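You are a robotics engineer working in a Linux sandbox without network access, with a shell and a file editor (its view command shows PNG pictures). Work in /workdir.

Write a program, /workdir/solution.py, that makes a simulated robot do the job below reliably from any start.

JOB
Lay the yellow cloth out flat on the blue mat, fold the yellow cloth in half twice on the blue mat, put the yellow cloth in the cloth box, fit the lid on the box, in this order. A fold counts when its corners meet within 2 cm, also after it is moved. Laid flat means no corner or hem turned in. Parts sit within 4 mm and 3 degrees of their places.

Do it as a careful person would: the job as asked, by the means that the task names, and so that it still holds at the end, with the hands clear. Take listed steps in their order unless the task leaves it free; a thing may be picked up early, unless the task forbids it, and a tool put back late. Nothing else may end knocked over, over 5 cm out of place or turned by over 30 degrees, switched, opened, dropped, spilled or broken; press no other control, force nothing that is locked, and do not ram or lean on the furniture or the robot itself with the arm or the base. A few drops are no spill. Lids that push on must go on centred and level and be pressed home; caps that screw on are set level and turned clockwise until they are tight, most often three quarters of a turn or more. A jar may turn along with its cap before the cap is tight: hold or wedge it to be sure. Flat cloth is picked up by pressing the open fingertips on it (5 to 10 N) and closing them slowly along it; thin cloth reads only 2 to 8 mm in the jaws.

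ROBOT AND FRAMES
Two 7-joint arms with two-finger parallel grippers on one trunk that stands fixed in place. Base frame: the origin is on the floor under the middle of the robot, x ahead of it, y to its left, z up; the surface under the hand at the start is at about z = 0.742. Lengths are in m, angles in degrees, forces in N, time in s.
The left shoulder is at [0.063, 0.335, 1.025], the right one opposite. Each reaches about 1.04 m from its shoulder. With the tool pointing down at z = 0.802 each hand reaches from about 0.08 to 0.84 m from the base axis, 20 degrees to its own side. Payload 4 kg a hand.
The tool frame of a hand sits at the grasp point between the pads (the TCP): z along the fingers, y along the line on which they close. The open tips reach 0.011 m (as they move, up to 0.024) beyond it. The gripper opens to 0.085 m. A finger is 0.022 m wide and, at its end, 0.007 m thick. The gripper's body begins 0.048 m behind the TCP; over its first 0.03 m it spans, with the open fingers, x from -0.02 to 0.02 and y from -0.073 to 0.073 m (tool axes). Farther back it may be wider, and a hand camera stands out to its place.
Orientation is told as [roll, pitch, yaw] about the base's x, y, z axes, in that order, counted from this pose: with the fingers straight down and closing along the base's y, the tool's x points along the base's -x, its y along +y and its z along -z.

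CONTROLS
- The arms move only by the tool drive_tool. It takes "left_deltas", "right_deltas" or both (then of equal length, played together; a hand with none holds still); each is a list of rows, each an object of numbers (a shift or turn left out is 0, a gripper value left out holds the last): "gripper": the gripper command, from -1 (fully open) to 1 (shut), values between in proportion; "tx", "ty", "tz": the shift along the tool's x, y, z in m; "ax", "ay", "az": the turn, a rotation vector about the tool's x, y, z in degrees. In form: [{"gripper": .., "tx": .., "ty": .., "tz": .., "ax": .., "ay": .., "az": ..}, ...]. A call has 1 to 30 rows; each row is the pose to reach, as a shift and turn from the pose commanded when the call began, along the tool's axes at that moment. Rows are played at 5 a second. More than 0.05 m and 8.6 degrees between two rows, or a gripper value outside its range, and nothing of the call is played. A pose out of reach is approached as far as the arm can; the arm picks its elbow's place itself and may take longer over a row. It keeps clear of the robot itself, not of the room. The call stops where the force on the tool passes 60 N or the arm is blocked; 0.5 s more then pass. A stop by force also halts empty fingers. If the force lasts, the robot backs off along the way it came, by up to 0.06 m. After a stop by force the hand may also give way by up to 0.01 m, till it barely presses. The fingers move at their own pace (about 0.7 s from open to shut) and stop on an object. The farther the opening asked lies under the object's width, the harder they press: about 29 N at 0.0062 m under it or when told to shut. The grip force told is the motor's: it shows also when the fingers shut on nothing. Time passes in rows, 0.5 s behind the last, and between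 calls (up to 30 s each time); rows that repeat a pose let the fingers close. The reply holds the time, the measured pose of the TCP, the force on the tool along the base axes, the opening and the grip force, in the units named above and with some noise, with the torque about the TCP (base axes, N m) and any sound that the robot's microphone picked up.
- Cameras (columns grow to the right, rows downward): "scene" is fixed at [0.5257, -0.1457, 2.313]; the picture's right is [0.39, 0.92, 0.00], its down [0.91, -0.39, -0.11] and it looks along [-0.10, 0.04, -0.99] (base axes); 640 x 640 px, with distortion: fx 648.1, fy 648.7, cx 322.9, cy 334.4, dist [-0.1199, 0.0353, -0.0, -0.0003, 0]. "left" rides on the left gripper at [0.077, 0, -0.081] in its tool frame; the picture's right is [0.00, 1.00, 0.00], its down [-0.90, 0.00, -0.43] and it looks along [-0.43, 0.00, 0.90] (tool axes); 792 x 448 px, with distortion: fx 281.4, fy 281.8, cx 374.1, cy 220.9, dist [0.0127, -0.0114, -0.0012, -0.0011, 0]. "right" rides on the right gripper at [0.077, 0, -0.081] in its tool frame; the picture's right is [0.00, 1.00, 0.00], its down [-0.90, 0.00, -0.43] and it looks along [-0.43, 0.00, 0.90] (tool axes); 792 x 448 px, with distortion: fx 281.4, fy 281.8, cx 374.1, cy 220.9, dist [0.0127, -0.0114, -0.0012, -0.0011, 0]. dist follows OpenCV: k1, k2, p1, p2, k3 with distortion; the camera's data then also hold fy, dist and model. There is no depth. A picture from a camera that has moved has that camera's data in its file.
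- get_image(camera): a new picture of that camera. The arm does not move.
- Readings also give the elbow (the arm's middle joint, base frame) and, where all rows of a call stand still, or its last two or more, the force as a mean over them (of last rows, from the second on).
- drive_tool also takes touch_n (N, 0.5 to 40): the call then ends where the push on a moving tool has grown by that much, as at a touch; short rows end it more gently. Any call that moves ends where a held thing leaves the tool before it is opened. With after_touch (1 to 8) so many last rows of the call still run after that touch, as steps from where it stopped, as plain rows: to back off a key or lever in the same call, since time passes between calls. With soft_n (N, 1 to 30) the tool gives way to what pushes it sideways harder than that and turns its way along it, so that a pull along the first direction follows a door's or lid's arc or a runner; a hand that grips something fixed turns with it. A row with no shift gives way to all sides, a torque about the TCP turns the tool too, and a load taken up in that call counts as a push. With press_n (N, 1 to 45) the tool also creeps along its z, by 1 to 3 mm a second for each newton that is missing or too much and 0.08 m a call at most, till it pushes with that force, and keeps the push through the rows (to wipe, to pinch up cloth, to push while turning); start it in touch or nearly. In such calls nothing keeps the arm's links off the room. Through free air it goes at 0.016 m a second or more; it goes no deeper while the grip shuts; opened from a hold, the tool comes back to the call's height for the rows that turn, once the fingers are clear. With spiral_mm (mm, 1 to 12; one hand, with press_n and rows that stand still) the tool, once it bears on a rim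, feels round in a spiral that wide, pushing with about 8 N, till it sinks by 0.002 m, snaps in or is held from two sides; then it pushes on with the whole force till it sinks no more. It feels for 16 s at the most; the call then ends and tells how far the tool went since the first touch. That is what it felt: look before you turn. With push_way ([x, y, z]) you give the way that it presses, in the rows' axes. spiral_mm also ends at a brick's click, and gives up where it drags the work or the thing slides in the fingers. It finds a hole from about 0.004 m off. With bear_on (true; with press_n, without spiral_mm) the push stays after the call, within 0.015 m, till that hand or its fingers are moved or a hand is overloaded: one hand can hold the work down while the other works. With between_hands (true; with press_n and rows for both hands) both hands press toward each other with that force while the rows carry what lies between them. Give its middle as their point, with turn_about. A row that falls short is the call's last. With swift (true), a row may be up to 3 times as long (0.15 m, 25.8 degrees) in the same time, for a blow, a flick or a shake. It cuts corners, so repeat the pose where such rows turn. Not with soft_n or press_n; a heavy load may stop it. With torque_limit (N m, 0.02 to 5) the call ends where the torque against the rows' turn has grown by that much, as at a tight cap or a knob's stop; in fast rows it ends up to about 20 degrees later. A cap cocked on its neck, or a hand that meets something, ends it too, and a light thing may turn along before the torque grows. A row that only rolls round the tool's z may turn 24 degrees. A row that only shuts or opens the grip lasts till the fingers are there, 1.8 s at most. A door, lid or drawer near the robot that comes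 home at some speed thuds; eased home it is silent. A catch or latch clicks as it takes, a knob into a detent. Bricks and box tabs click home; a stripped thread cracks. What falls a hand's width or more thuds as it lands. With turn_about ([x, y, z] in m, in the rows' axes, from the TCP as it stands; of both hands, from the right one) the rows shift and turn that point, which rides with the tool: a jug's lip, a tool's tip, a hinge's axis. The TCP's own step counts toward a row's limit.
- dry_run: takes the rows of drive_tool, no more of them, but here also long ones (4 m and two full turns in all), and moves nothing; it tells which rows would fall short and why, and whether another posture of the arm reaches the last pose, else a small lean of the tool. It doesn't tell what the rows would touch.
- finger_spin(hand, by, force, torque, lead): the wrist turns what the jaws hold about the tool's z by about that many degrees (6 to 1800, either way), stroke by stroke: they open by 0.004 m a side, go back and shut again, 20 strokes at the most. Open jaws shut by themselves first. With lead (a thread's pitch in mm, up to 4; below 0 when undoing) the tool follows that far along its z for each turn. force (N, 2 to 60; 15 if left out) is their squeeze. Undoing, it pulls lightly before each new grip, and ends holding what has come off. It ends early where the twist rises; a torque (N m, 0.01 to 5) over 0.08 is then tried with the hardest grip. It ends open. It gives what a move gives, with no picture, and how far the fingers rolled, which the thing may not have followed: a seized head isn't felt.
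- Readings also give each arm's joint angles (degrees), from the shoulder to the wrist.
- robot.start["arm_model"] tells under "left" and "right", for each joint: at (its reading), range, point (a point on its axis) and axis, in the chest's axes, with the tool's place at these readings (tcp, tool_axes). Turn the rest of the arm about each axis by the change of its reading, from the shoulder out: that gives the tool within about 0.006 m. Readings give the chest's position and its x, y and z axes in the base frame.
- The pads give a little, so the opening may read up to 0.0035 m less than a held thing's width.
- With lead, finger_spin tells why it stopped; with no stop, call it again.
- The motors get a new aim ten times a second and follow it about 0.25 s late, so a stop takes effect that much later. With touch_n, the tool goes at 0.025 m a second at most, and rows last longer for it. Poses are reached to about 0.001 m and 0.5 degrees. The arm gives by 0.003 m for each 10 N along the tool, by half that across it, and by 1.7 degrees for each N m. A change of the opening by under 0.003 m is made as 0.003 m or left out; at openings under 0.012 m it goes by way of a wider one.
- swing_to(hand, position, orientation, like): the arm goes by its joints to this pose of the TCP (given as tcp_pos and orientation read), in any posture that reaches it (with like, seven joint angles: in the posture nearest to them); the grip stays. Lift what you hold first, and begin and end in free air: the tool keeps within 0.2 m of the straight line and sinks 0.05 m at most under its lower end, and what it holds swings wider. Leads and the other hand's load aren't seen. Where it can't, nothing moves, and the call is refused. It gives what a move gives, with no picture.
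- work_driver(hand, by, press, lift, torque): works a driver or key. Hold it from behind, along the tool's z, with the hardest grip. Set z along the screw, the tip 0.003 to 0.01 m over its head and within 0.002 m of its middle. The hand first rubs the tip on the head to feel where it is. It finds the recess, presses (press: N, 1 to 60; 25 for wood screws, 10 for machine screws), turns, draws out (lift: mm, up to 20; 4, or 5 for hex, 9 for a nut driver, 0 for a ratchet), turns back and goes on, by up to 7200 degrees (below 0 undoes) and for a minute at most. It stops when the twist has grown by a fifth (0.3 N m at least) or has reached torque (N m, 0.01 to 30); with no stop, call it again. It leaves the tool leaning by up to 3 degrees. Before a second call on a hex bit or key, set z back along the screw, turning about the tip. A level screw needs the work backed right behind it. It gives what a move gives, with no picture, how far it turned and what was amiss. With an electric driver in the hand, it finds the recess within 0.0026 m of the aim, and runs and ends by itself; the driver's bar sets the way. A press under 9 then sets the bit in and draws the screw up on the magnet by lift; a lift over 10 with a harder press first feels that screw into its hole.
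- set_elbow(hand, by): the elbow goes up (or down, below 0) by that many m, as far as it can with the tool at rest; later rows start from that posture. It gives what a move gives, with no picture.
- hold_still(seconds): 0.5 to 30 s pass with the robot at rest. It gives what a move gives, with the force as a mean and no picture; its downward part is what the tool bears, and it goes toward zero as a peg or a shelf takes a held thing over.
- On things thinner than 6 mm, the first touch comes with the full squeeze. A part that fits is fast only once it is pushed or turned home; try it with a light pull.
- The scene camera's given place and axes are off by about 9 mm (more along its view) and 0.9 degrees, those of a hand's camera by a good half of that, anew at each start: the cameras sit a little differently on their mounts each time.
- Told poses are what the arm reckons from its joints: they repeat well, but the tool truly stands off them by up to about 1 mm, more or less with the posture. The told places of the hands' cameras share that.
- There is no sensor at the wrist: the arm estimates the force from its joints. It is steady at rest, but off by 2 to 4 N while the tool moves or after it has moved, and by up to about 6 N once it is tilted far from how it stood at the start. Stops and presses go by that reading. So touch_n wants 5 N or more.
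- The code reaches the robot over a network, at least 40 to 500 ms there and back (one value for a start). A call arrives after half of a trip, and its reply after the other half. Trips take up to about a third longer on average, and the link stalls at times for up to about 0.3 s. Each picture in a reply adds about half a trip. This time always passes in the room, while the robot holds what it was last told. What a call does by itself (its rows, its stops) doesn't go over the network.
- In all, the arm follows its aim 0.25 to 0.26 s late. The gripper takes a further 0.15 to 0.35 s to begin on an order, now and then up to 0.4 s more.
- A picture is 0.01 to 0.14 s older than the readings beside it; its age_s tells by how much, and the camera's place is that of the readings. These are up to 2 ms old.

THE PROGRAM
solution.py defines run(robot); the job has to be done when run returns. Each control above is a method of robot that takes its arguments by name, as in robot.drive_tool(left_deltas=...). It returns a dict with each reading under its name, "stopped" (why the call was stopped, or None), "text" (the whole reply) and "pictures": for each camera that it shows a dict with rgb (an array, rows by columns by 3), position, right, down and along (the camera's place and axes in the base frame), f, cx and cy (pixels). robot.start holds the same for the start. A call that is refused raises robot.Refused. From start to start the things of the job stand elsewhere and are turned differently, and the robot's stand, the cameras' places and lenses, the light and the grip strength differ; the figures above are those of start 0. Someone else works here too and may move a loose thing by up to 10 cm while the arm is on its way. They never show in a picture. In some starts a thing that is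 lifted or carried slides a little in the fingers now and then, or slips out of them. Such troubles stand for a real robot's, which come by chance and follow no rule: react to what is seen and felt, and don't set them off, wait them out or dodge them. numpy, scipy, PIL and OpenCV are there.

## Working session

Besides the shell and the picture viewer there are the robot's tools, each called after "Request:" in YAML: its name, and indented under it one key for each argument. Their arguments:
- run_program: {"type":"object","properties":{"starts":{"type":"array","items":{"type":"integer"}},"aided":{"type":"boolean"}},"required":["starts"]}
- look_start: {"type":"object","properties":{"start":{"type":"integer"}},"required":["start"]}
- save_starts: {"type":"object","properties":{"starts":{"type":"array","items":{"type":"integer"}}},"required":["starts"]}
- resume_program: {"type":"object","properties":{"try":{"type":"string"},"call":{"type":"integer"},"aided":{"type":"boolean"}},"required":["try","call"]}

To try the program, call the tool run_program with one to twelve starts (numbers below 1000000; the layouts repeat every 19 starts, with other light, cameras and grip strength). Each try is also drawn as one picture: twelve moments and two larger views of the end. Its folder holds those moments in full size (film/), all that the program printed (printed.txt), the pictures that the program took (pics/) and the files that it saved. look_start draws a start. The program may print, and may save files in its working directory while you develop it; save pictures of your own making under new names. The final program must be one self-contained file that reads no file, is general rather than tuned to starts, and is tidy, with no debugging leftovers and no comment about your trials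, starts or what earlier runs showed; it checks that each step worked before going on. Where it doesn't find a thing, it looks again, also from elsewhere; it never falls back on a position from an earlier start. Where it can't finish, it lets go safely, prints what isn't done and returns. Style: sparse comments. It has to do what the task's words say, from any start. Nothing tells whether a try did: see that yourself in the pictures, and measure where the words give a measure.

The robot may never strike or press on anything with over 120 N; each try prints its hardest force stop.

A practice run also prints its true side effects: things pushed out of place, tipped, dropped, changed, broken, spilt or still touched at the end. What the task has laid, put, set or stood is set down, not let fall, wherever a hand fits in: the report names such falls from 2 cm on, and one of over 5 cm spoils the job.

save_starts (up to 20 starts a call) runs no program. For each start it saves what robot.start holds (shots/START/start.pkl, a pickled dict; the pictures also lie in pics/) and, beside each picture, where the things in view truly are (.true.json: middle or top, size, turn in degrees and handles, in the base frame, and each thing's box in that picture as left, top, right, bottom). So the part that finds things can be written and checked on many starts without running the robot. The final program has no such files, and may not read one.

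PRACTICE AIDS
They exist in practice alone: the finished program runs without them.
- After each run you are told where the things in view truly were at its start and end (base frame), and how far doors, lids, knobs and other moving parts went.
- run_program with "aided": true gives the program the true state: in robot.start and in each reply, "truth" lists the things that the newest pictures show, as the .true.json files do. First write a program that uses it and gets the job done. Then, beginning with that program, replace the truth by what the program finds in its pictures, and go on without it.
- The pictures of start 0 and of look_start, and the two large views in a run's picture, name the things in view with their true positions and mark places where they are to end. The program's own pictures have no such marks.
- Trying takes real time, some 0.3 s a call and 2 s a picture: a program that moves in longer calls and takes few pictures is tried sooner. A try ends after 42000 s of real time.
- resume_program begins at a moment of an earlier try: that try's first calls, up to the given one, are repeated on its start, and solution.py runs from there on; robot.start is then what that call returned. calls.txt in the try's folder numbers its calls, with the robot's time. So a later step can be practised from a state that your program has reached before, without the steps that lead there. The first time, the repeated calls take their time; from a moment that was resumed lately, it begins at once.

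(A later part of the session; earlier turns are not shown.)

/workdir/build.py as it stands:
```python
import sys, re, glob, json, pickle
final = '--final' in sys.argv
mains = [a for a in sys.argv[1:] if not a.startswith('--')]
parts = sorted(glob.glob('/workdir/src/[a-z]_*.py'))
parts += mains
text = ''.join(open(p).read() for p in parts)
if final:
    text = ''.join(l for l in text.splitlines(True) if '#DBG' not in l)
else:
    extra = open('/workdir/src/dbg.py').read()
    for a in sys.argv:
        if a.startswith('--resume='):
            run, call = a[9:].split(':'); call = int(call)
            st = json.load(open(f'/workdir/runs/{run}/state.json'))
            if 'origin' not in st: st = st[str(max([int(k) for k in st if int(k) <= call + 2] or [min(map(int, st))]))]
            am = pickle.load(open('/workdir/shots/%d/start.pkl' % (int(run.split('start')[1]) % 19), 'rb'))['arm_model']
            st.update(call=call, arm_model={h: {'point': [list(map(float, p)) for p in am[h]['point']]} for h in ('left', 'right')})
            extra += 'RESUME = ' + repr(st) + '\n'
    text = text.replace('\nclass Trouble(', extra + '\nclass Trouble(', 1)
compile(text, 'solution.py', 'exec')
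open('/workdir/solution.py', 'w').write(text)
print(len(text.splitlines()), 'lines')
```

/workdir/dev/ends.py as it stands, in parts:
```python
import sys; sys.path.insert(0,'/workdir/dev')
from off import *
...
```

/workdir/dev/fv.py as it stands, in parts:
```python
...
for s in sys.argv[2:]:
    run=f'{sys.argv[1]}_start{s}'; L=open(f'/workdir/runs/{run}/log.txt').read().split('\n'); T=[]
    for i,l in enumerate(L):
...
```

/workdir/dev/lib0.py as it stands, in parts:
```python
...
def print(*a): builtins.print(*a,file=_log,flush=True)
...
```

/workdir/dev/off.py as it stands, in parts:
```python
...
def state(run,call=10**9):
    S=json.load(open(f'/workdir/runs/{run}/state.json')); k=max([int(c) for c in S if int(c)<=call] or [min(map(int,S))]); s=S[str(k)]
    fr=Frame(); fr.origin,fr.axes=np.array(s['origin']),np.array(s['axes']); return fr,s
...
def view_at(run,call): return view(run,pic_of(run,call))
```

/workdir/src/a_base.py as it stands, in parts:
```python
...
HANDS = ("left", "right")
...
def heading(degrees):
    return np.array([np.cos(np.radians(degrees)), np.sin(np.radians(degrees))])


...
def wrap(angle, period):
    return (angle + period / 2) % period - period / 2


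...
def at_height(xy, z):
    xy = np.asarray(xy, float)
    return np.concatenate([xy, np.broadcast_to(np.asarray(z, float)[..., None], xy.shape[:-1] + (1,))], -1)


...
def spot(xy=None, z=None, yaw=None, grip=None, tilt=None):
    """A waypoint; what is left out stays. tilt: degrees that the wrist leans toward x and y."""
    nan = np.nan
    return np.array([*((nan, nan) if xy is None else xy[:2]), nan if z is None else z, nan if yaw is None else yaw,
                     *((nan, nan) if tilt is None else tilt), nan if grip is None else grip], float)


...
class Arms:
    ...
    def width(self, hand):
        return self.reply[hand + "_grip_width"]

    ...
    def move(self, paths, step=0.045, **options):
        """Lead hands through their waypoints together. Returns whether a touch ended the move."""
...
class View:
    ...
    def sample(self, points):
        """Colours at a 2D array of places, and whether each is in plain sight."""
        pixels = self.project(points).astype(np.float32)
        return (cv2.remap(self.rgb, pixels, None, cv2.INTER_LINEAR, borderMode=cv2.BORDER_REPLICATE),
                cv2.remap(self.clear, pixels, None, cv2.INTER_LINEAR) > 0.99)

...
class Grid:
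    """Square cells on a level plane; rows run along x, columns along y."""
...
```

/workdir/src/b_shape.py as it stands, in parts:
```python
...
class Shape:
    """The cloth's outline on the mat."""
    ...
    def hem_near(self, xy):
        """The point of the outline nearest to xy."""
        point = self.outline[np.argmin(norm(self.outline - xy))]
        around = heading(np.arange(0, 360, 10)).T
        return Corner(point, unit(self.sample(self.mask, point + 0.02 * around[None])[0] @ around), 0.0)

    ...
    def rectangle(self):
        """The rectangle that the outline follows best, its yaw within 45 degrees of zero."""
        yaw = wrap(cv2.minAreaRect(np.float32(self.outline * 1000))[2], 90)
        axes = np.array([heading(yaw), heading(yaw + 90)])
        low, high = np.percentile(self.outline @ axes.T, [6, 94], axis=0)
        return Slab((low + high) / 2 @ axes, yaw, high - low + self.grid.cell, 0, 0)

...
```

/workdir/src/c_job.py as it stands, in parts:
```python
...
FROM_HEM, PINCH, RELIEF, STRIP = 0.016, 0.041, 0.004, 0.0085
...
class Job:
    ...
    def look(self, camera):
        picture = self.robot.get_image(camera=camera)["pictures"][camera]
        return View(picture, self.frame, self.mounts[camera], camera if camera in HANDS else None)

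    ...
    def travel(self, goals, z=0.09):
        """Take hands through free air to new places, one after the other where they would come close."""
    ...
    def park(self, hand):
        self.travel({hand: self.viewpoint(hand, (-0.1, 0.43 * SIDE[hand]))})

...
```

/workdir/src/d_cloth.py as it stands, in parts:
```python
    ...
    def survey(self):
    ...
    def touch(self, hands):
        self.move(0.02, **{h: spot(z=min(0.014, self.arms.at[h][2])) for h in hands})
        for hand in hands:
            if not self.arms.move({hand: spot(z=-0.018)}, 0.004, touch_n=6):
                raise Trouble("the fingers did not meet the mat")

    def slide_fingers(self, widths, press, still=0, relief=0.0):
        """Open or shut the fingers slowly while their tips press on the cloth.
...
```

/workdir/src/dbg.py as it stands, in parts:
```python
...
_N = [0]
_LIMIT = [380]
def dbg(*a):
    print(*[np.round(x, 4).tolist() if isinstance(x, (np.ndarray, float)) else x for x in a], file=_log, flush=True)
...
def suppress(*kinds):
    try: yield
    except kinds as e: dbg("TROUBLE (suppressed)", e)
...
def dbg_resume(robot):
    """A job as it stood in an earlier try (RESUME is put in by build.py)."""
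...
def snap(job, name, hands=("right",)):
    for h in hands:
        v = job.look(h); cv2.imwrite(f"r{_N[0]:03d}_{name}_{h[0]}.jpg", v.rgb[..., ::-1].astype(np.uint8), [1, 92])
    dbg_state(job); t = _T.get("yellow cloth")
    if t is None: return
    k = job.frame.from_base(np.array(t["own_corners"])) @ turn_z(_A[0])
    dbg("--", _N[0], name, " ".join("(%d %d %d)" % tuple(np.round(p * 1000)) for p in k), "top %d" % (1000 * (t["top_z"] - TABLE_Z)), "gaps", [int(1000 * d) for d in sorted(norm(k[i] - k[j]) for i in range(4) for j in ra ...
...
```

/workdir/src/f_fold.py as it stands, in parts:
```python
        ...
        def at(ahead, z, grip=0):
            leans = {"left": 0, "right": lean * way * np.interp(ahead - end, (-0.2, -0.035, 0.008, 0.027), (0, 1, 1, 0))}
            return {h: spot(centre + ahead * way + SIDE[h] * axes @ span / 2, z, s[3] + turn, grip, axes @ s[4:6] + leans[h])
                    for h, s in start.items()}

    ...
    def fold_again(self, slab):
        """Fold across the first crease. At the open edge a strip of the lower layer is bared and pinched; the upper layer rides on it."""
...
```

```bash
cd /workdir; ls -la --time-style=full-iso runs/085_start10 | head -8; ls runs | tail -32 | tr '\n' ' '; for r in 077 078 079 080 081; do echo; echo $r; grep -hE "^(GRIP|SHUT|STAGGER|-- [0-9]+ (top|gather|drawn|released))" runs/${r}_start10/log.txt | cut -c1-140; done; python3 dev/st.py 064;  python3 dev/st.py 077; python3 - <<'E'
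import cv2,glob,numpy as np
ims=[cv2.imread(sorted(glob.glob(f'/workdir/runs/{r}_start10/r*gather*'))[0]) for r in ('081','085')]
cv2.imwrite('/tmp/a.png',np.hstack([cv2.resize(i[150:400,200:560],None,fx=2,fy=2) for i in ims]))
E
```

```text
total 1972
drwxr-xr-x   4 agent agent    4096 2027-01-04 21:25:56.707756332 +0000 .
drwxr-xr-x 198 agent agent    4096 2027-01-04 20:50:17.939666122 +0000 ..
-rw-r--r--   1 agent agent    4034 1970-01-01 00:00:00.000000000 +0000 calls.txt
drwxr-xr-x   2 agent agent    4096 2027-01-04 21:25:56.691756331 +0000 film
-rw-r--r--   1 agent agent 1400626 1970-01-01 00:00:00.000000000 +0000 film.png
-rw-r--r--   1 agent agent   12472 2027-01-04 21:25:29.173031276 +0000 log.txt
-rw-r--r--   1 agent agent  100069 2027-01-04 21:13:00.503723593 +0000 m126_survey.jpg
065_start10 066_start10 067_start10 068_start10 069_start10 070_start10 071_start10 072_start10 073_start10 074_start10 075_start10 076_start10 077_start10 078_start10 079_start10 080_start10 081_start10 082_start10 083_start19 083_start20 083_start21 083_start22 083_start23 083_start25 083_start27 083_start28 083_start32 083_start33 083_start35 083_start36 084_start28 085_start10 
077
GRIP 0.0016 36.5
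GRIP 0.0016 37.0
-- 161 top (-94 105 3) (-89 108 2) (-99 77 1) (-99 87 3) top 28 gaps [5, 10, 18, 22, 28, 32]

078

079

080

081
SHUT l:1.6/36 r:1.6/37
GRIP 0 l:1.6/36 r:1.6/37
-- 164 top (-103 95 3) (-95 84 2) (-94 82 1) (-98 95 5) top 21 gaps [2, 5, 11, 13, 13, 15]
SHUT r:2.9/12
GRIP 0 r:2.9/12
-- 174 gather (-105 91 3) (-95 82 2) (-94 81 1) (-104 83 4) top 38 gaps [1, 8, 9, 10, 13, 14]
-- 175 drawn (-137 12 3) (-128 2 1) (-127 3 1) (-138 4 3) top 57 gaps [13, 13]
-- 176 drawn (-200 -251 7) (-189 -255 6) (-187 -251 5) (-196 -257 8) top 42 gaps [11, 12]
-- 180 released (-201 -244 7) (-191 -248 6) (-189 -245 5) (-198 -250 8) top 30 gaps [11, 12]
-- 186 top (-154 -276 7) (-143 -279 6) (-141 -275 5) (-150 -282 8) top 30 gaps [4, 7, 8, 11, 11, 12]
10:171 r:2.9/37 | top (-1 -14)(-3 -3)(3 0)G15 | gat (-1 -13)(-3 -1)(3 -1)G13 | dra (-2 -13)(-3 -1)(2 -2)G13 | dra (-1 -7)(-3 0)(3 -1)G8 | rel (-2 -7)(-2 -1)(3 0)G9 | box (-1 -7)(-2 -1)(3 0)G9 | top (-1 -7)(-2 -1)(3 0)G9
11:296 r:5.3/4 r:2.9/35 | top (4 -16)(6 -5)(9 1)G17 | gat (4 -16)(5 -4)(8 -1)G16 | dra (-1 -14)(3 -4)(7 -2)G14 | dra (1 -8)(3 -3)(7 -2)G9 | rel (-1 -8)(2 -4)(6 -2)G10 | box (0 -8)(3 -3)(7 -1)G10 | top (0 -8)(3 -3)(7 -1)G10
12:195 r:2.8/31 | top (7 -10)(10 1)(7 2)G12 | gat (4 -7)(8 3)(4 -6)G12 | dra (1 -8)(9 -1)(0 -6)G13 | dra (1 -4)(6 -1)(-3 -6)G12 | rel (2 -2)(6 1)(-1 0)G7 | box (2 -2)(5 2)(-1 -1)G7 | top (2 -2)(5 2)(-1 -1)G7
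15:171 r:3.2/8 r:3.6/6 r:2.8/39 | top (11 -7)(10 0)(13 2)G13 | gat (10 -7)(8 0)(5 -14)G14 | dra (5 -11)(7 -4)(-1 -17)G17 | dra (0 -7)(3 -2)(-4 -17)G17 | rel (1 -8)(3 -3)(-3 -18)G18 | box (4 -8)(4 -2)(3 -18)G18 | top (4 -8)(4 -2)(3 -18)G18
15:332 r:2.0/8 r:2.0/14 | top (3 -18)(4 -9)(1 -5)G18 | gat (0 -13)(2 -4)(-5 -14)G14 | dra (-6 -12)(-1 -5)(-32 -21)G38 | dra (-5 -10)(1 -1)(-37 -31)G48 | rel (-6 -11)(1 -1)(-38 -32)G49 | box (-2 -13)(2 -2)(-26 -42)G49 | top (-2 -13)(2 -2)(-26 -42)G49
16:197 r:2.0/26 | top (11 -11)(4 1)(18 2)G18 | gat (11 -11)(4 2)(17 0)G17 | dra (5 -15)(5 1)(14 -8)G16 | dra (8 -13)(4 0)(6 -9)G16 | rel (7 -13)(4 0)(6 -9)G15 | box (12 -10)(5 1)(9 -7)G16 | top (12 -10)(5 1)(9 -7)G16
16:353 r:2.8/27 | top (-10 -13)(-3 4)(13 -2)G25 | gat (-10 -7)(-3 9)(12 -3)G22 | dra (-11 0)(2 13)(9 -7)G21 | dra (-12 1)(-2 16)(12 -7)G27 | rel (-11 3)(-1 17)(12 -6)G26 | box (-12 -1)(-7 15)(13 -2)G26 | top (-12 -1)(-7 15)(13 -2)G26
3:205 r:2.6/31 | top (15 -3)(11 2)(19 -3)G19 | gat (14 -2)(9 2)(24 -12)G26 | dra (12 -8)(9 -2)(18 -21)G27 | dra (6 -6)(4 -2)(29 -16)G33 | rel (7 -7)(5 -2)(30 -16)G34 | box (7 -4)(5 -1)(33 -6)G33 | top (7 -4)(5 -1)(33 -6)G33
4:166 r:9.7/26 | top (11 -5)(-6 -5)(17 2)G24 | gat (11 -4)(-6 -5)(14 -3)G20 | dra (9 -8)(-7 -3)(-6 -22)G23 | dra (15 -6)(-3 -2)(-16 -30)G39 | rel (15 -6)(-3 -2)(-17 -28)G39 | box (17 -4)(-2 -2)(-12 -29)G38 | top (17 -4)(-2 -2)(-12 -29)G38
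5:169 r:2.4/26 | top (1 -22)(1 -2)(13 -9)G25 | gat (2 -22)(1 -1)(13 -10)G25 | dra (-7 -19)(0 -1)(6 -16)G25 | dra (-9 -16)(-4 0)(0 -18)G27 | rel (-9 -17)(-4 -1)(1 -18)G25 | box (-6 -18)(-5 -1)(4 -18)G27 | top (-6 -18)(-5 -1)(4 -18)G27
6:147 r:3.2/9 | top (-9 -21)(-6 1)(14 -1)G30 | gat (-10 -16)(-7 4)(15 -3)G28 | dra (-8 0)(4 16)(11 -11)G27 | dra (-3 5)(5 19)(10 -8)G27 | rel (-5 4)(3 19)(9 -8)G27 | box (-5 2)(-3 19)(12 -3)G26 | top (-5 2)(-3 19)(12 -3)G26
6:297 r:2.7/30 | top (8 -15)(4 -1)(10 0)G17 | gat (8 -15)(5 0)(10 -2)G17 | dra (1 -15)(4 -4)(7 -7)G15 | dra (3 -8)(4 0)(5 -5)G9 | rel (4 -9)(4 0)(6 -5)G9 | box (6 -7)(3 1)(7 -3)G9 | top (6 -7)(3 1)(7 -3)G9
7:182 r:2.3/41 | top (-1 -23)(10 -6)(6 -5)G23 | gat (-2 -22)(10 -5)(3 -17)G22 | dra (-5 -21)(9 -4)(-1 -17)G22 | dra (-2 -17)(7 -2)(-1 -18)G18 | rel (-3 -17)(6 -2)(-3 -16)G17 | box (-3 -17)(5 -3)(-3 -16)G17 | top (-3 -17)(5 -3)(-3 -16)G17
7:349 r:4.0/5 r:2.9/41 | top (5 -19)(9 -1)(11 3)G22 | gat (5 -19)(10 -1)(7 0)G19 | dra (2 -14)(10 -1)(7 0)G15 | dra (4 -5)(7 1)(4 0)G7 | rel (4 -5)(7 1)(5 1)G7 | box (4 -5)(7 1)(5 1)G7 | top (4 -5)(7 1)(5 1)G7
```

View /tmp/a.png

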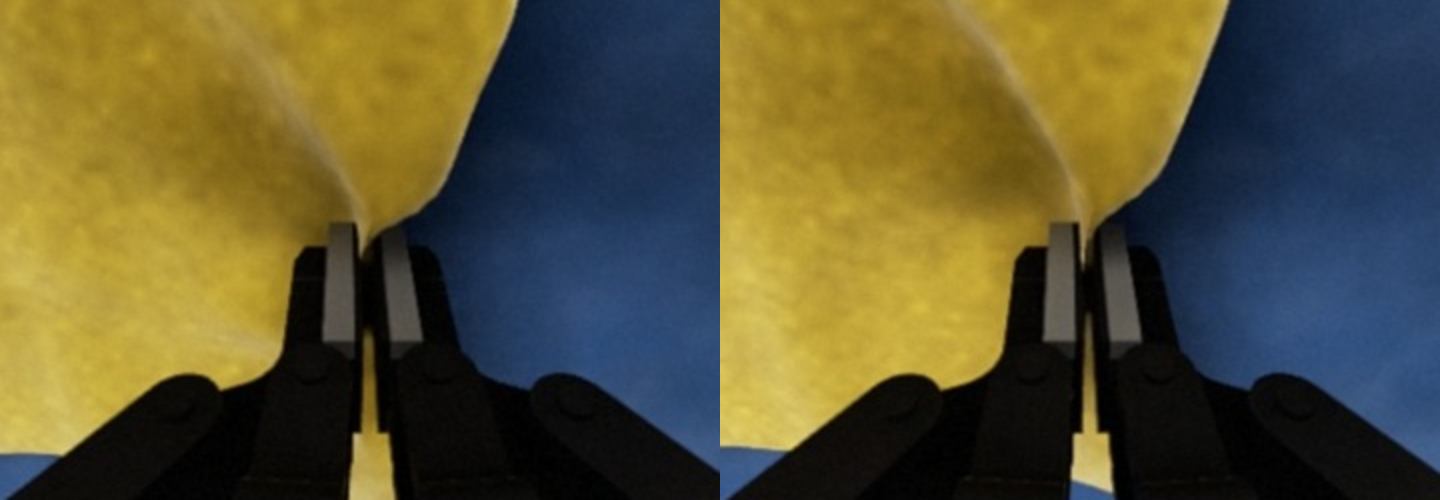

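```bash
cd /workdir; grep -n "def stow" -A26 /tmp/src_077/f_fold.py | cut -c1-190; ls dev/*.py | tr '\n' ' '; python3 - <<'E'
import cv2,glob,numpy as np
ims=[]
for f in sorted(glob.glob('/workdir/runs/064_*/r*gather*')):
    i=cv2.imread(f)[60:400,190:570].copy(); cv2.putText(i,f.split('start')[1][:7],(5,20),0,0.7,(255,255,255),2); ims.append(i)
while len(ims)%5: ims.append(ims[0]*0)
cv2.imwrite('/tmp/a.png',np.vstack([np.hstack(ims[i:i+5]) for i in range(0,len(ims),5)]))
E
```

```text
106:    def stow(self, slab):
107-        """Stand the second crease up between the fingers and draw the cloth over the rim, so that its layers never hang apart."""
108-        body = heading(slab.yaw + 90)
109-        edge = slab.centre - body * slab.size[1] / 2
110-        self.park("left")
111-        self.top_view(slab)
112-        self.measure_box()
113-        self.travel({"right": spot(edge + 0.03 * body, 0.09, slab.yaw - 180, 0.04, (0, 0))})
114-        seen = Shape([self.look("right")]).hem_near(edge)
115-        if norm(seen.xy - edge) > 0.008:
116-            raise Trouble("the cloth is no longer where it was seen")
117-        self.move(0.03, right=spot(seen.xy + 0.01 * body, 0.05, tilt=-3 * body))
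118-        if self.pinch_here(["right"], 0.003, body, thickest=0.02):
119-            raise Trouble("the cloth could not be pinched")
120-        snap(self, "gather")  #DBG
121-        box, body = self.box, heading(self.box.yaw + 90)
122-        for path in (((0.19, 0.035),), ((0.15, 0.085), (0.06, 0.085), (-0.025, 0.06), (-0.075, 0.02))):
123-            self.move(0.015, right=[spot(z=0.035)] + [spot(box.centre + way * body, z, box.yaw - 180, None, (0, 0)) for way, z in path])
124-            self.check_holds()
125-            tr(self, "drawn")  #DBG
126-        self.release(0.03)
127-        tr(self, "released")  #DBG
128-        _A[0] = 0  #DBG
129-
130-    def cloth_in_box(self):
131-        """Whether the cloth lies in the box, still folded."""
132-        self.measure_box()
dev/arm.py dev/balls.py dev/c_job_old.py dev/clear.py dev/corner.py dev/e1.py dev/e2.py dev/e3.py dev/e4.py dev/e5.py dev/e6.py dev/ears.py dev/ed.py dev/ends.py dev/f1s.py dev/f2.py dev/f2s.py dev/f2t.py dev/f_fold_off16.py dev/fingers.py dev/flat.py dev/folds.py dev/fv.py dev/geo.py dev/grabs.py dev/hems.py dev/kin.py dev/lib0.py dev/maps.py dev/mock.py dev/mont.py dev/off.py dev/pick.py dev/picks.py dev/plan.py dev/posture.py dev/qs.py dev/raw.py dev/seq.py dev/sides.py dev/snaps.py dev/st.py dev/stages.py dev/strips.py dev/tips.py dev/tops.py dev/trails.py dev/x1.py dev/x10.py dev/x11.py dev/x12.py dev/x13.py dev/x14.py dev/x15.py dev/x16.py dev/x17.py dev/x18.py dev/x19.py dev/x2.py dev/x20.py dev/x21.py dev/x22.py dev/x23.py dev/x24.py dev/x25.py dev/x26.py dev/x27.py dev/x28.py dev/x29.py dev/x3.py dev/x30.py dev/x31.py dev/x32.py dev/x33.py dev/x34.py dev/x35.py dev/x36.py dev/x37.py dev/x38.py dev/x39.py dev/x4.py dev/x40.py dev/x41.py dev/x42.py dev/x43.py dev/x5.py dev/x6.py dev/x7.py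 dev/x8.py dev/x9.py dev/x9_m3.py dev/zoom.py 
```

View /tmp/a.png

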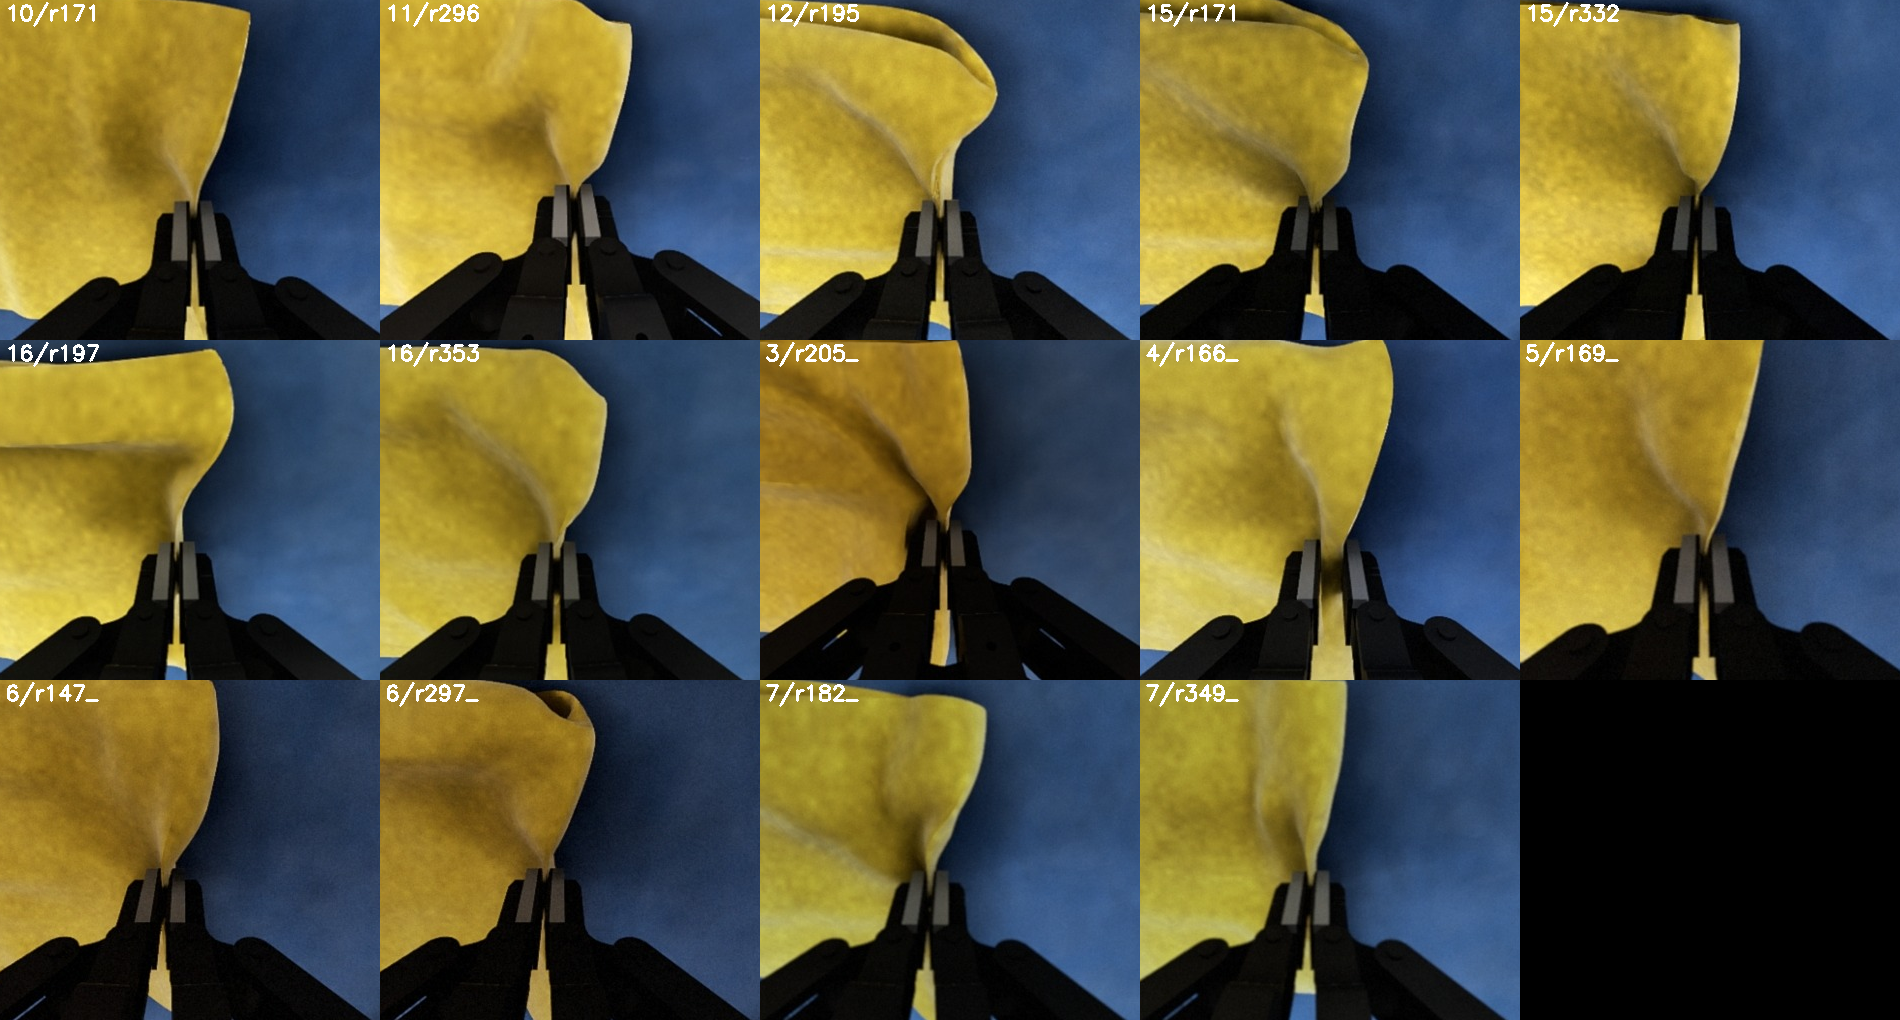

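```bash
cd /workdir; python3 - <<'E'
import sys; sys.path.insert(0,'/workdir/dev')
from off import *
ims=[]
for run in ('085_start10','081_start10','064_start15','064_start3','064_start4','064_start7','064_start16','064_start5'):
    txt=open(f'/workdir/runs/{run}/log.txt').read()
    for n in re.findall(r'^\[(\d+)\] boxed',txt,re.M):
        n=int(n); v=view_at(run,n); c=np.array(state(run,n)[1]['box'][0]); g=Grid(c-0.135,c+0.135,0.0007)
        i=np.ascontiguousarray(v.sample(at_height(g.xy,0.007))[0][...,::-1].astype(np.uint8)); cv2.putText(i,run+':%d'%n,(5,20),0,0.6,(0,0,255),2); ims.append(i[:385,:385])
while len(ims)%4: ims.append(ims[0]*0)
cv2.imwrite('/tmp/a.png',np.vstack([np.hstack(ims[i:i+4]) for i in range(0,len(ims),4)]))
E
grep -l "stow\|gather" dev/x*.py; cat dev/x33.py | head -40
```

```text
dev/x10.py
dev/x12.py
dev/x17.py
dev/x21.py
dev/x23.py
dev/x27.py
dev/x28.py
dev/x39.py

def run(robot):
    job = self = dbg_resume(robot); arms = job.arms; _LIMIT[0] = _N[0] + 90
    try:
        for h in HANDS: arms.at[h][3] = wrap(arms.at[h][3], 360)
        slab = self.survey().rectangle(); _A[0] = slab.yaw
        out = heading(slab.yaw); hem, crease = (slab.centre + s * out * slab.size[0] / 2 for s in (-1, 1))
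        self.travel({"right": spot(hem + 0.02 * out, 0.05, slab.yaw, 0.085, -14 * out), "left": spot(crease - FROM_HEM * out, 0.08, slab.yaw + 180, 0.075, 4 * out)}, 0.05)
        hem, crease = self.edge_under("right", hem, -out), self.edge_under("left", crease, out)
        P = crease - 0.008 * out
        self.move(0.025, left=spot(P, 0.025, tilt=0 * out), right=spot(hem + 0.0 * out, 0.04, tilt=-25 * out)); snap(self, "pre", ["left"])
        self.touch(["left"])
        self.slide_fingers({"left": 0.055}, 0.0022); snap(self, "w55", HANDS)
        self.slide_fingers({"left": 0.03}, 0.0); snap(self, "w30", HANDS)
        self.held["left"] = 0
        with suppress(Slipped):
            self.slide_fingers({"left": 0}, 0.0)
        self.move(0.01, left=[spot(z=0.012, grip=0), spot()]); snap(self, "w0", HANDS); dbg("GRIP", arms.width("left"))
        for pull in (0.015, 0.03):
            self.move(0.008, left=spot(P + pull * out, 0.012), right=spot(hem + (pull + 0.01) * out, 0.04)); snap(self, "pull%d" % (pull * 1000))
    except Exception:
        dbg(_tb.format_exc()); print(_tb.format_exc()[-60:])
```

View /tmp/a.png

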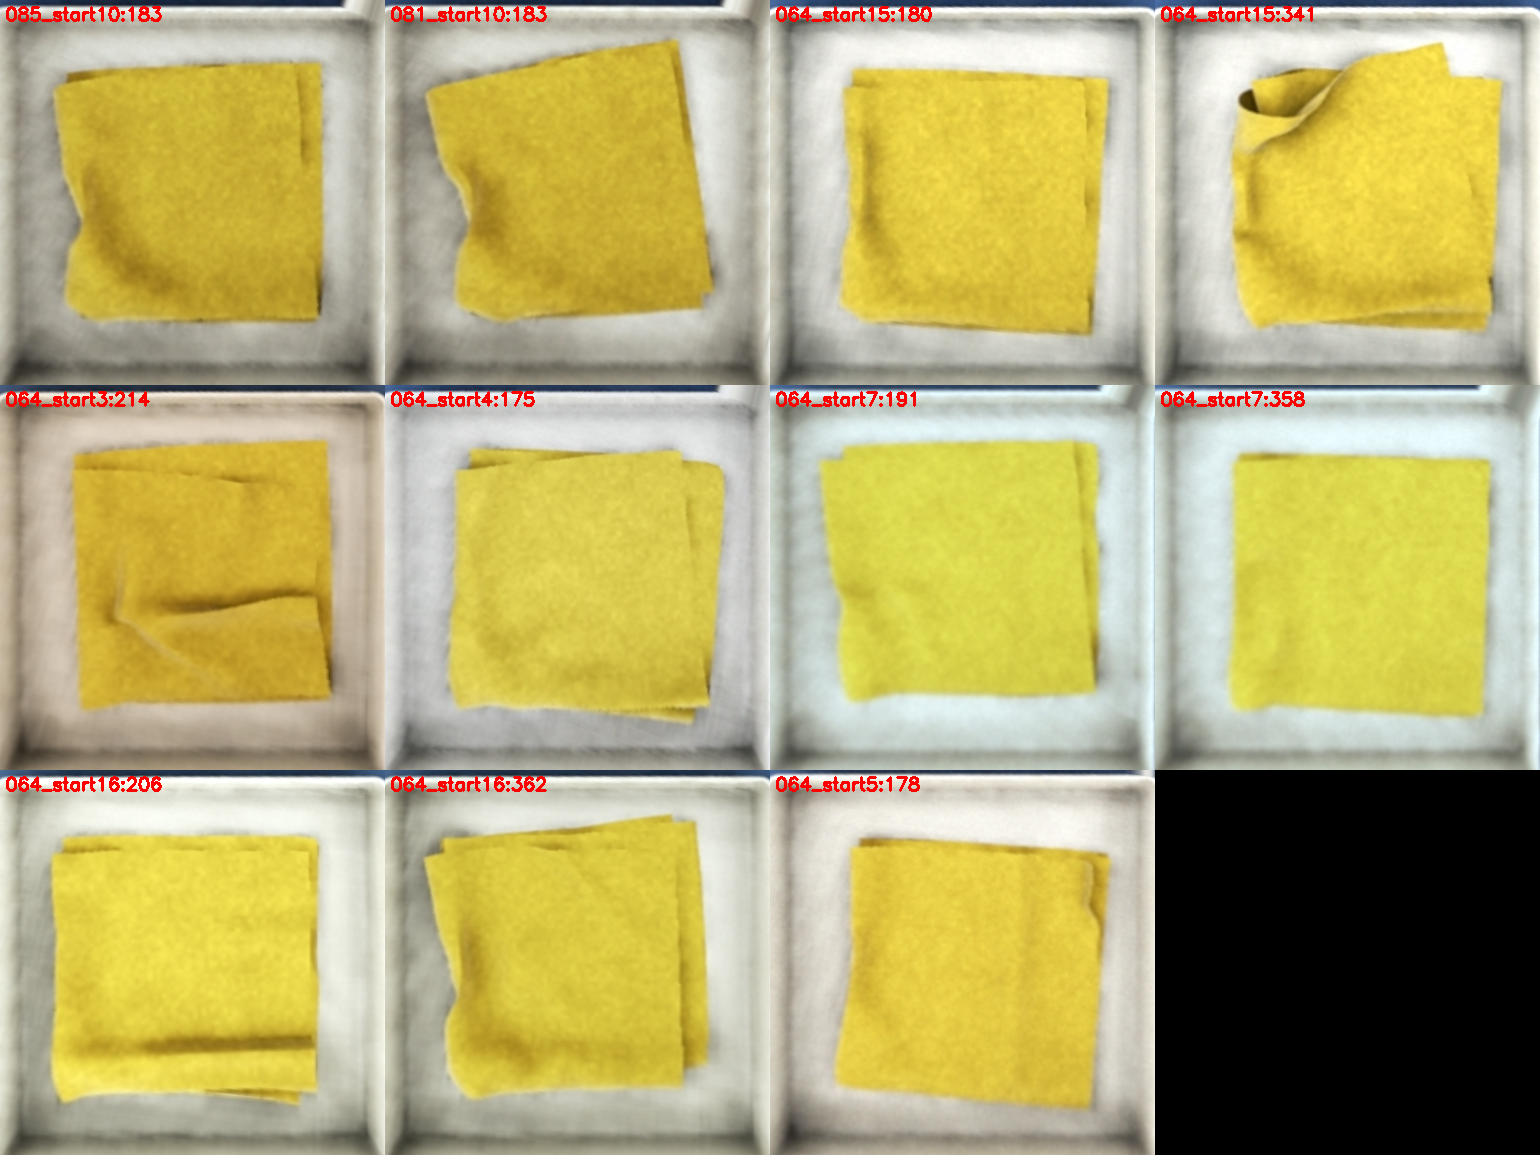

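```bash
cd /workdir; cat > dev/x44.py <<'E'

def run(robot):
    job = self = dbg_resume(robot); arms = job.arms; _LIMIT[0] = _N[0] + 120
    try:
        for h in HANDS: arms.at[h][3] = wrap(arms.at[h][3], 360)
        self.fold_again(self.survey().rectangle())
        slab = self.survey().rectangle(); self.park("left")
        body = heading(slab.yaw + 90); edge = slab.centre - body * slab.size[1] / 2
        self.travel({"right": spot(edge + 0.03 * body, 0.09, slab.yaw - 180, 0.046, (0, 0))})
        seen = Shape([self.look("right")]).hem_near(edge)
        self.move(0.03, right=spot(seen.xy + 0.013 * body, 0.05, tilt=-3 * body))
        self.touch(["right"]); snap(self, "touch")
        self.held["right"] = 0
        for w, press in ((0.036, 0.003), (0.026, 0), (0.015, 0)):
            self.slide_fingers({"right": w}, press, body); snap(self, "w%d" % (w * 1000))
        self.move(right=[spot(z=arms.at["right"][2] + RELIEF), spot()]); snap(self, "relief")
        with suppress(Slipped):
            self.move(right=spot(grip=0))
        snap(self, "shut")
        self.move(0.01, right=[spot(z=0.015), spot()]); snap(self, "lift"); dbg("GRIP", arms.width("right"))
        self.move(0.01, right=[spot(z=0.035), spot()]); snap(self, "lift2")
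    except Exception:
        dbg(_tb.format_exc()); print(_tb.format_exc()[-60:])
E
python3 build.py dev/x44.py --resume=064_start10:123
```

```text
1629 lines
```

Request:
resume_program:
  try: "064_start10"
  call: 123
  aided: true

```text
start 10: the program ran to its end; ended at 325 s after 59 calls; force stops 0; side effects: viewport cloth is still touched; picture: runs/086_start10/film.png
truly, at the start (base frame, m): yellow cloth middle [0.454, 0.008, 0.759], its own corners [[0.424, 0.048, 0.742], [0.358, -0.033, 0.751], [0.498, -0.059, 0.747], [0.517, 0.138, 0.746]], 31% lying open; blue mat top [0.461, -0.048, 0.742], turned -176.0 degrees; cloth box top [0.436, -0.394, 0.746], turned -86.0 degrees; box lid middle [0.404, 0.31, 0.761], turned -125.0 degrees; cloth box middle [0.436, -0.394, 0.764], turned -86.0 degrees
truly, at the end (base frame, m): yellow cloth middle [0.443, -0.049, 0.755], its own corners [[0.335, 0.017, 0.746], [0.342, 0.013, 0.744], [0.347, 0.009, 0.743], [0.341, 0.001, 0.746]], 24% lying open; blue mat top [0.461, -0.048, 0.742], turned -176.0 degrees; cloth box top [0.436, -0.394, 0.746], turned -86.0 degrees; box lid middle [0.354, 0.377, 0.761], turned -86.0 degrees; cloth box middle [0.436, -0.394, 0.764], turned -86.0 degrees; flanged steel tube middle [0.384, 0.6, 0.77], turned -86.0 degrees; short steel stub middle [0.304, 0.59, 0.758], turned -86.0 degrees; small copper blank middle [0.488, 0.588, 0.77], turned 4.0 degrees; flanged steel tube middle [0.309, 0.665, 0.77], turned -86.0 degrees; small copper blank middle [0.486, 0.632, 0.77], turned 4.0 degrees; bronze bellows middle [0.389, 0.675, 0.777], turned -86.0 degrees; large steel blank middle [0.483, 0.676, 0.777], turned 4.0 degrees
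```

```bash
cd /workdir; sed -n '/ down /,$p' runs/086_start10/log.txt | grep -E "^--|GRIP|#1[6-9]" | sed -E 's/ q \[.*\]//' | cut -c1-150; python3 - <<'E'
import cv2,glob,numpy as np
ims=[]
for f in sorted(glob.glob('/workdir/runs/086_*/r*.jpg'))[1:]:
    i=cv2.resize(cv2.imread(f)[170:340,270:480],None,fx=2.2,fy=2.2,interpolation=cv2.INTER_CUBIC); cv2.putText(i,f.split('/')[-1],(5,20),0,0.7,(255,255,255),2); ims.append(i)
while len(ims)%4: ims.append(ims[0]*0)
cv2.imwrite('/tmp/a.png',np.vstack([np.hstack(ims[i:i+4]) for i in range(0,len(ims),4)]))
E
```

```text
-- 156 down (-107 99 3) (-101 92 2) (-97 87 1) (-94 99 5) top 30 gaps [13, 15]
    #162 t=301.6 l [-0.1008, 0.4307, 0.2994] err 0.0012 yaw 15 F [1.5, -0.4, -1.6] w 0.0845 0.0 
    #163 t=307.2 r [-0.0049, -0.0617, 0.0898] err 0.0009 yaw -170 F [0.2, 0.6, -1.7] w 0.0464 0.0 
    #165 t=308.3 r [-0.0018, -0.0772, 0.0495] err 0.0005 yaw -170 F [0.6, 0.2, -1.1] w 0.0464 0.0 
    #166 t=309.3 r [-0.002, -0.0772, 0.0136] err 0.0004 yaw -170 F [0.4, 0.6, -0.4] w 0.0464 0.0 
    #167 t=311.1 r [-0.0016, -0.0773, -0.002] err 0.0160 yaw -170 F [-0.1, -0.1, 0.1] w 0.0464 0.0 stopped in row 6 (right hand): the force on the too
-- 168 touch (-107 94 3) (-100 87 2) (-96 82 1) (-93 93 5) top 20 gaps [6, 9, 9, 12, 13, 15]
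    #169 t=312.7 r [-0.0014, -0.0745, -0.001] err 0.0035 yaw -170 F [0.3, -3.2, 7.3] w 0.0368 1.1 
-- 170 w36 (-106 92 3) (-100 87 2) (-96 82 1) (-94 90 5) top 19 gaps [6, 7, 8, 9, 12, 14]
    #171 t=314.2 r [-0.0025, -0.068, -0.0001] err 0.0030 yaw -170 F [-0.6, -0.9, 6.0] w 0.0259 0.5 
-- 172 w26 (-106 92 3) (-100 87 2) (-96 82 1) (-95 91 5) top 20 gaps [6, 7, 8, 9, 11, 14]
    #173 t=315.8 r [-0.0032, -0.0637, 0.0009] err 0.0040 yaw -170 F [1.0, -3.1, 5.2] w 0.0152 3.4 
-- 174 w15 (-106 92 3) (-100 87 2) (-96 81 1) (-95 90 5) top 22 gaps [6, 7, 8, 9, 11, 15]
    #175 t=316.9 r [-0.0042, -0.0623, 0.0015] err 0.0004 yaw -170 F [1.3, -2.0, 0.0] w 0.0144 1.5 
-- 176 relief (-106 93 3) (-100 87 2) (-96 81 1) (-96 90 5) top 21 gaps [5, 7, 8, 10, 10, 15]
    #177 t=322.6 r [-0.0042, -0.0631, 0.0029] err 0.0018 yaw -170 F [0.2, -1.7, 0.5] w 0.0035 6.0 
-- 178 shut (-106 93 4) (-100 87 2) (-96 82 1) (-100 82 5) top 31 gaps [5, 5, 6, 8, 12, 15]
    #179 t=323.9 r [-0.0044, -0.0622, 0.0152] err 0.0003 yaw -170 F [0.4, -0.0, -1.1] w 0.0032 3.5 
-- 180 lift (-106 95 3) (-100 88 2) (-96 83 1) (-102 81 5) top 46 gaps [6, 7, 7, 9, 14, 15]
GRIP 0.0032
    #181 t=325.3 r [-0.0051, -0.0622, 0.0354] err 0.0008 yaw -170 F [0.3, 0.3, 0.2] w 0.0032 3.9 
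-- 182 lift2 (-106 92 4) (-100 87 2) (-96 82 1) (-104 75 4) top 64 gaps [6, 8, 10, 12, 14, 17]
```

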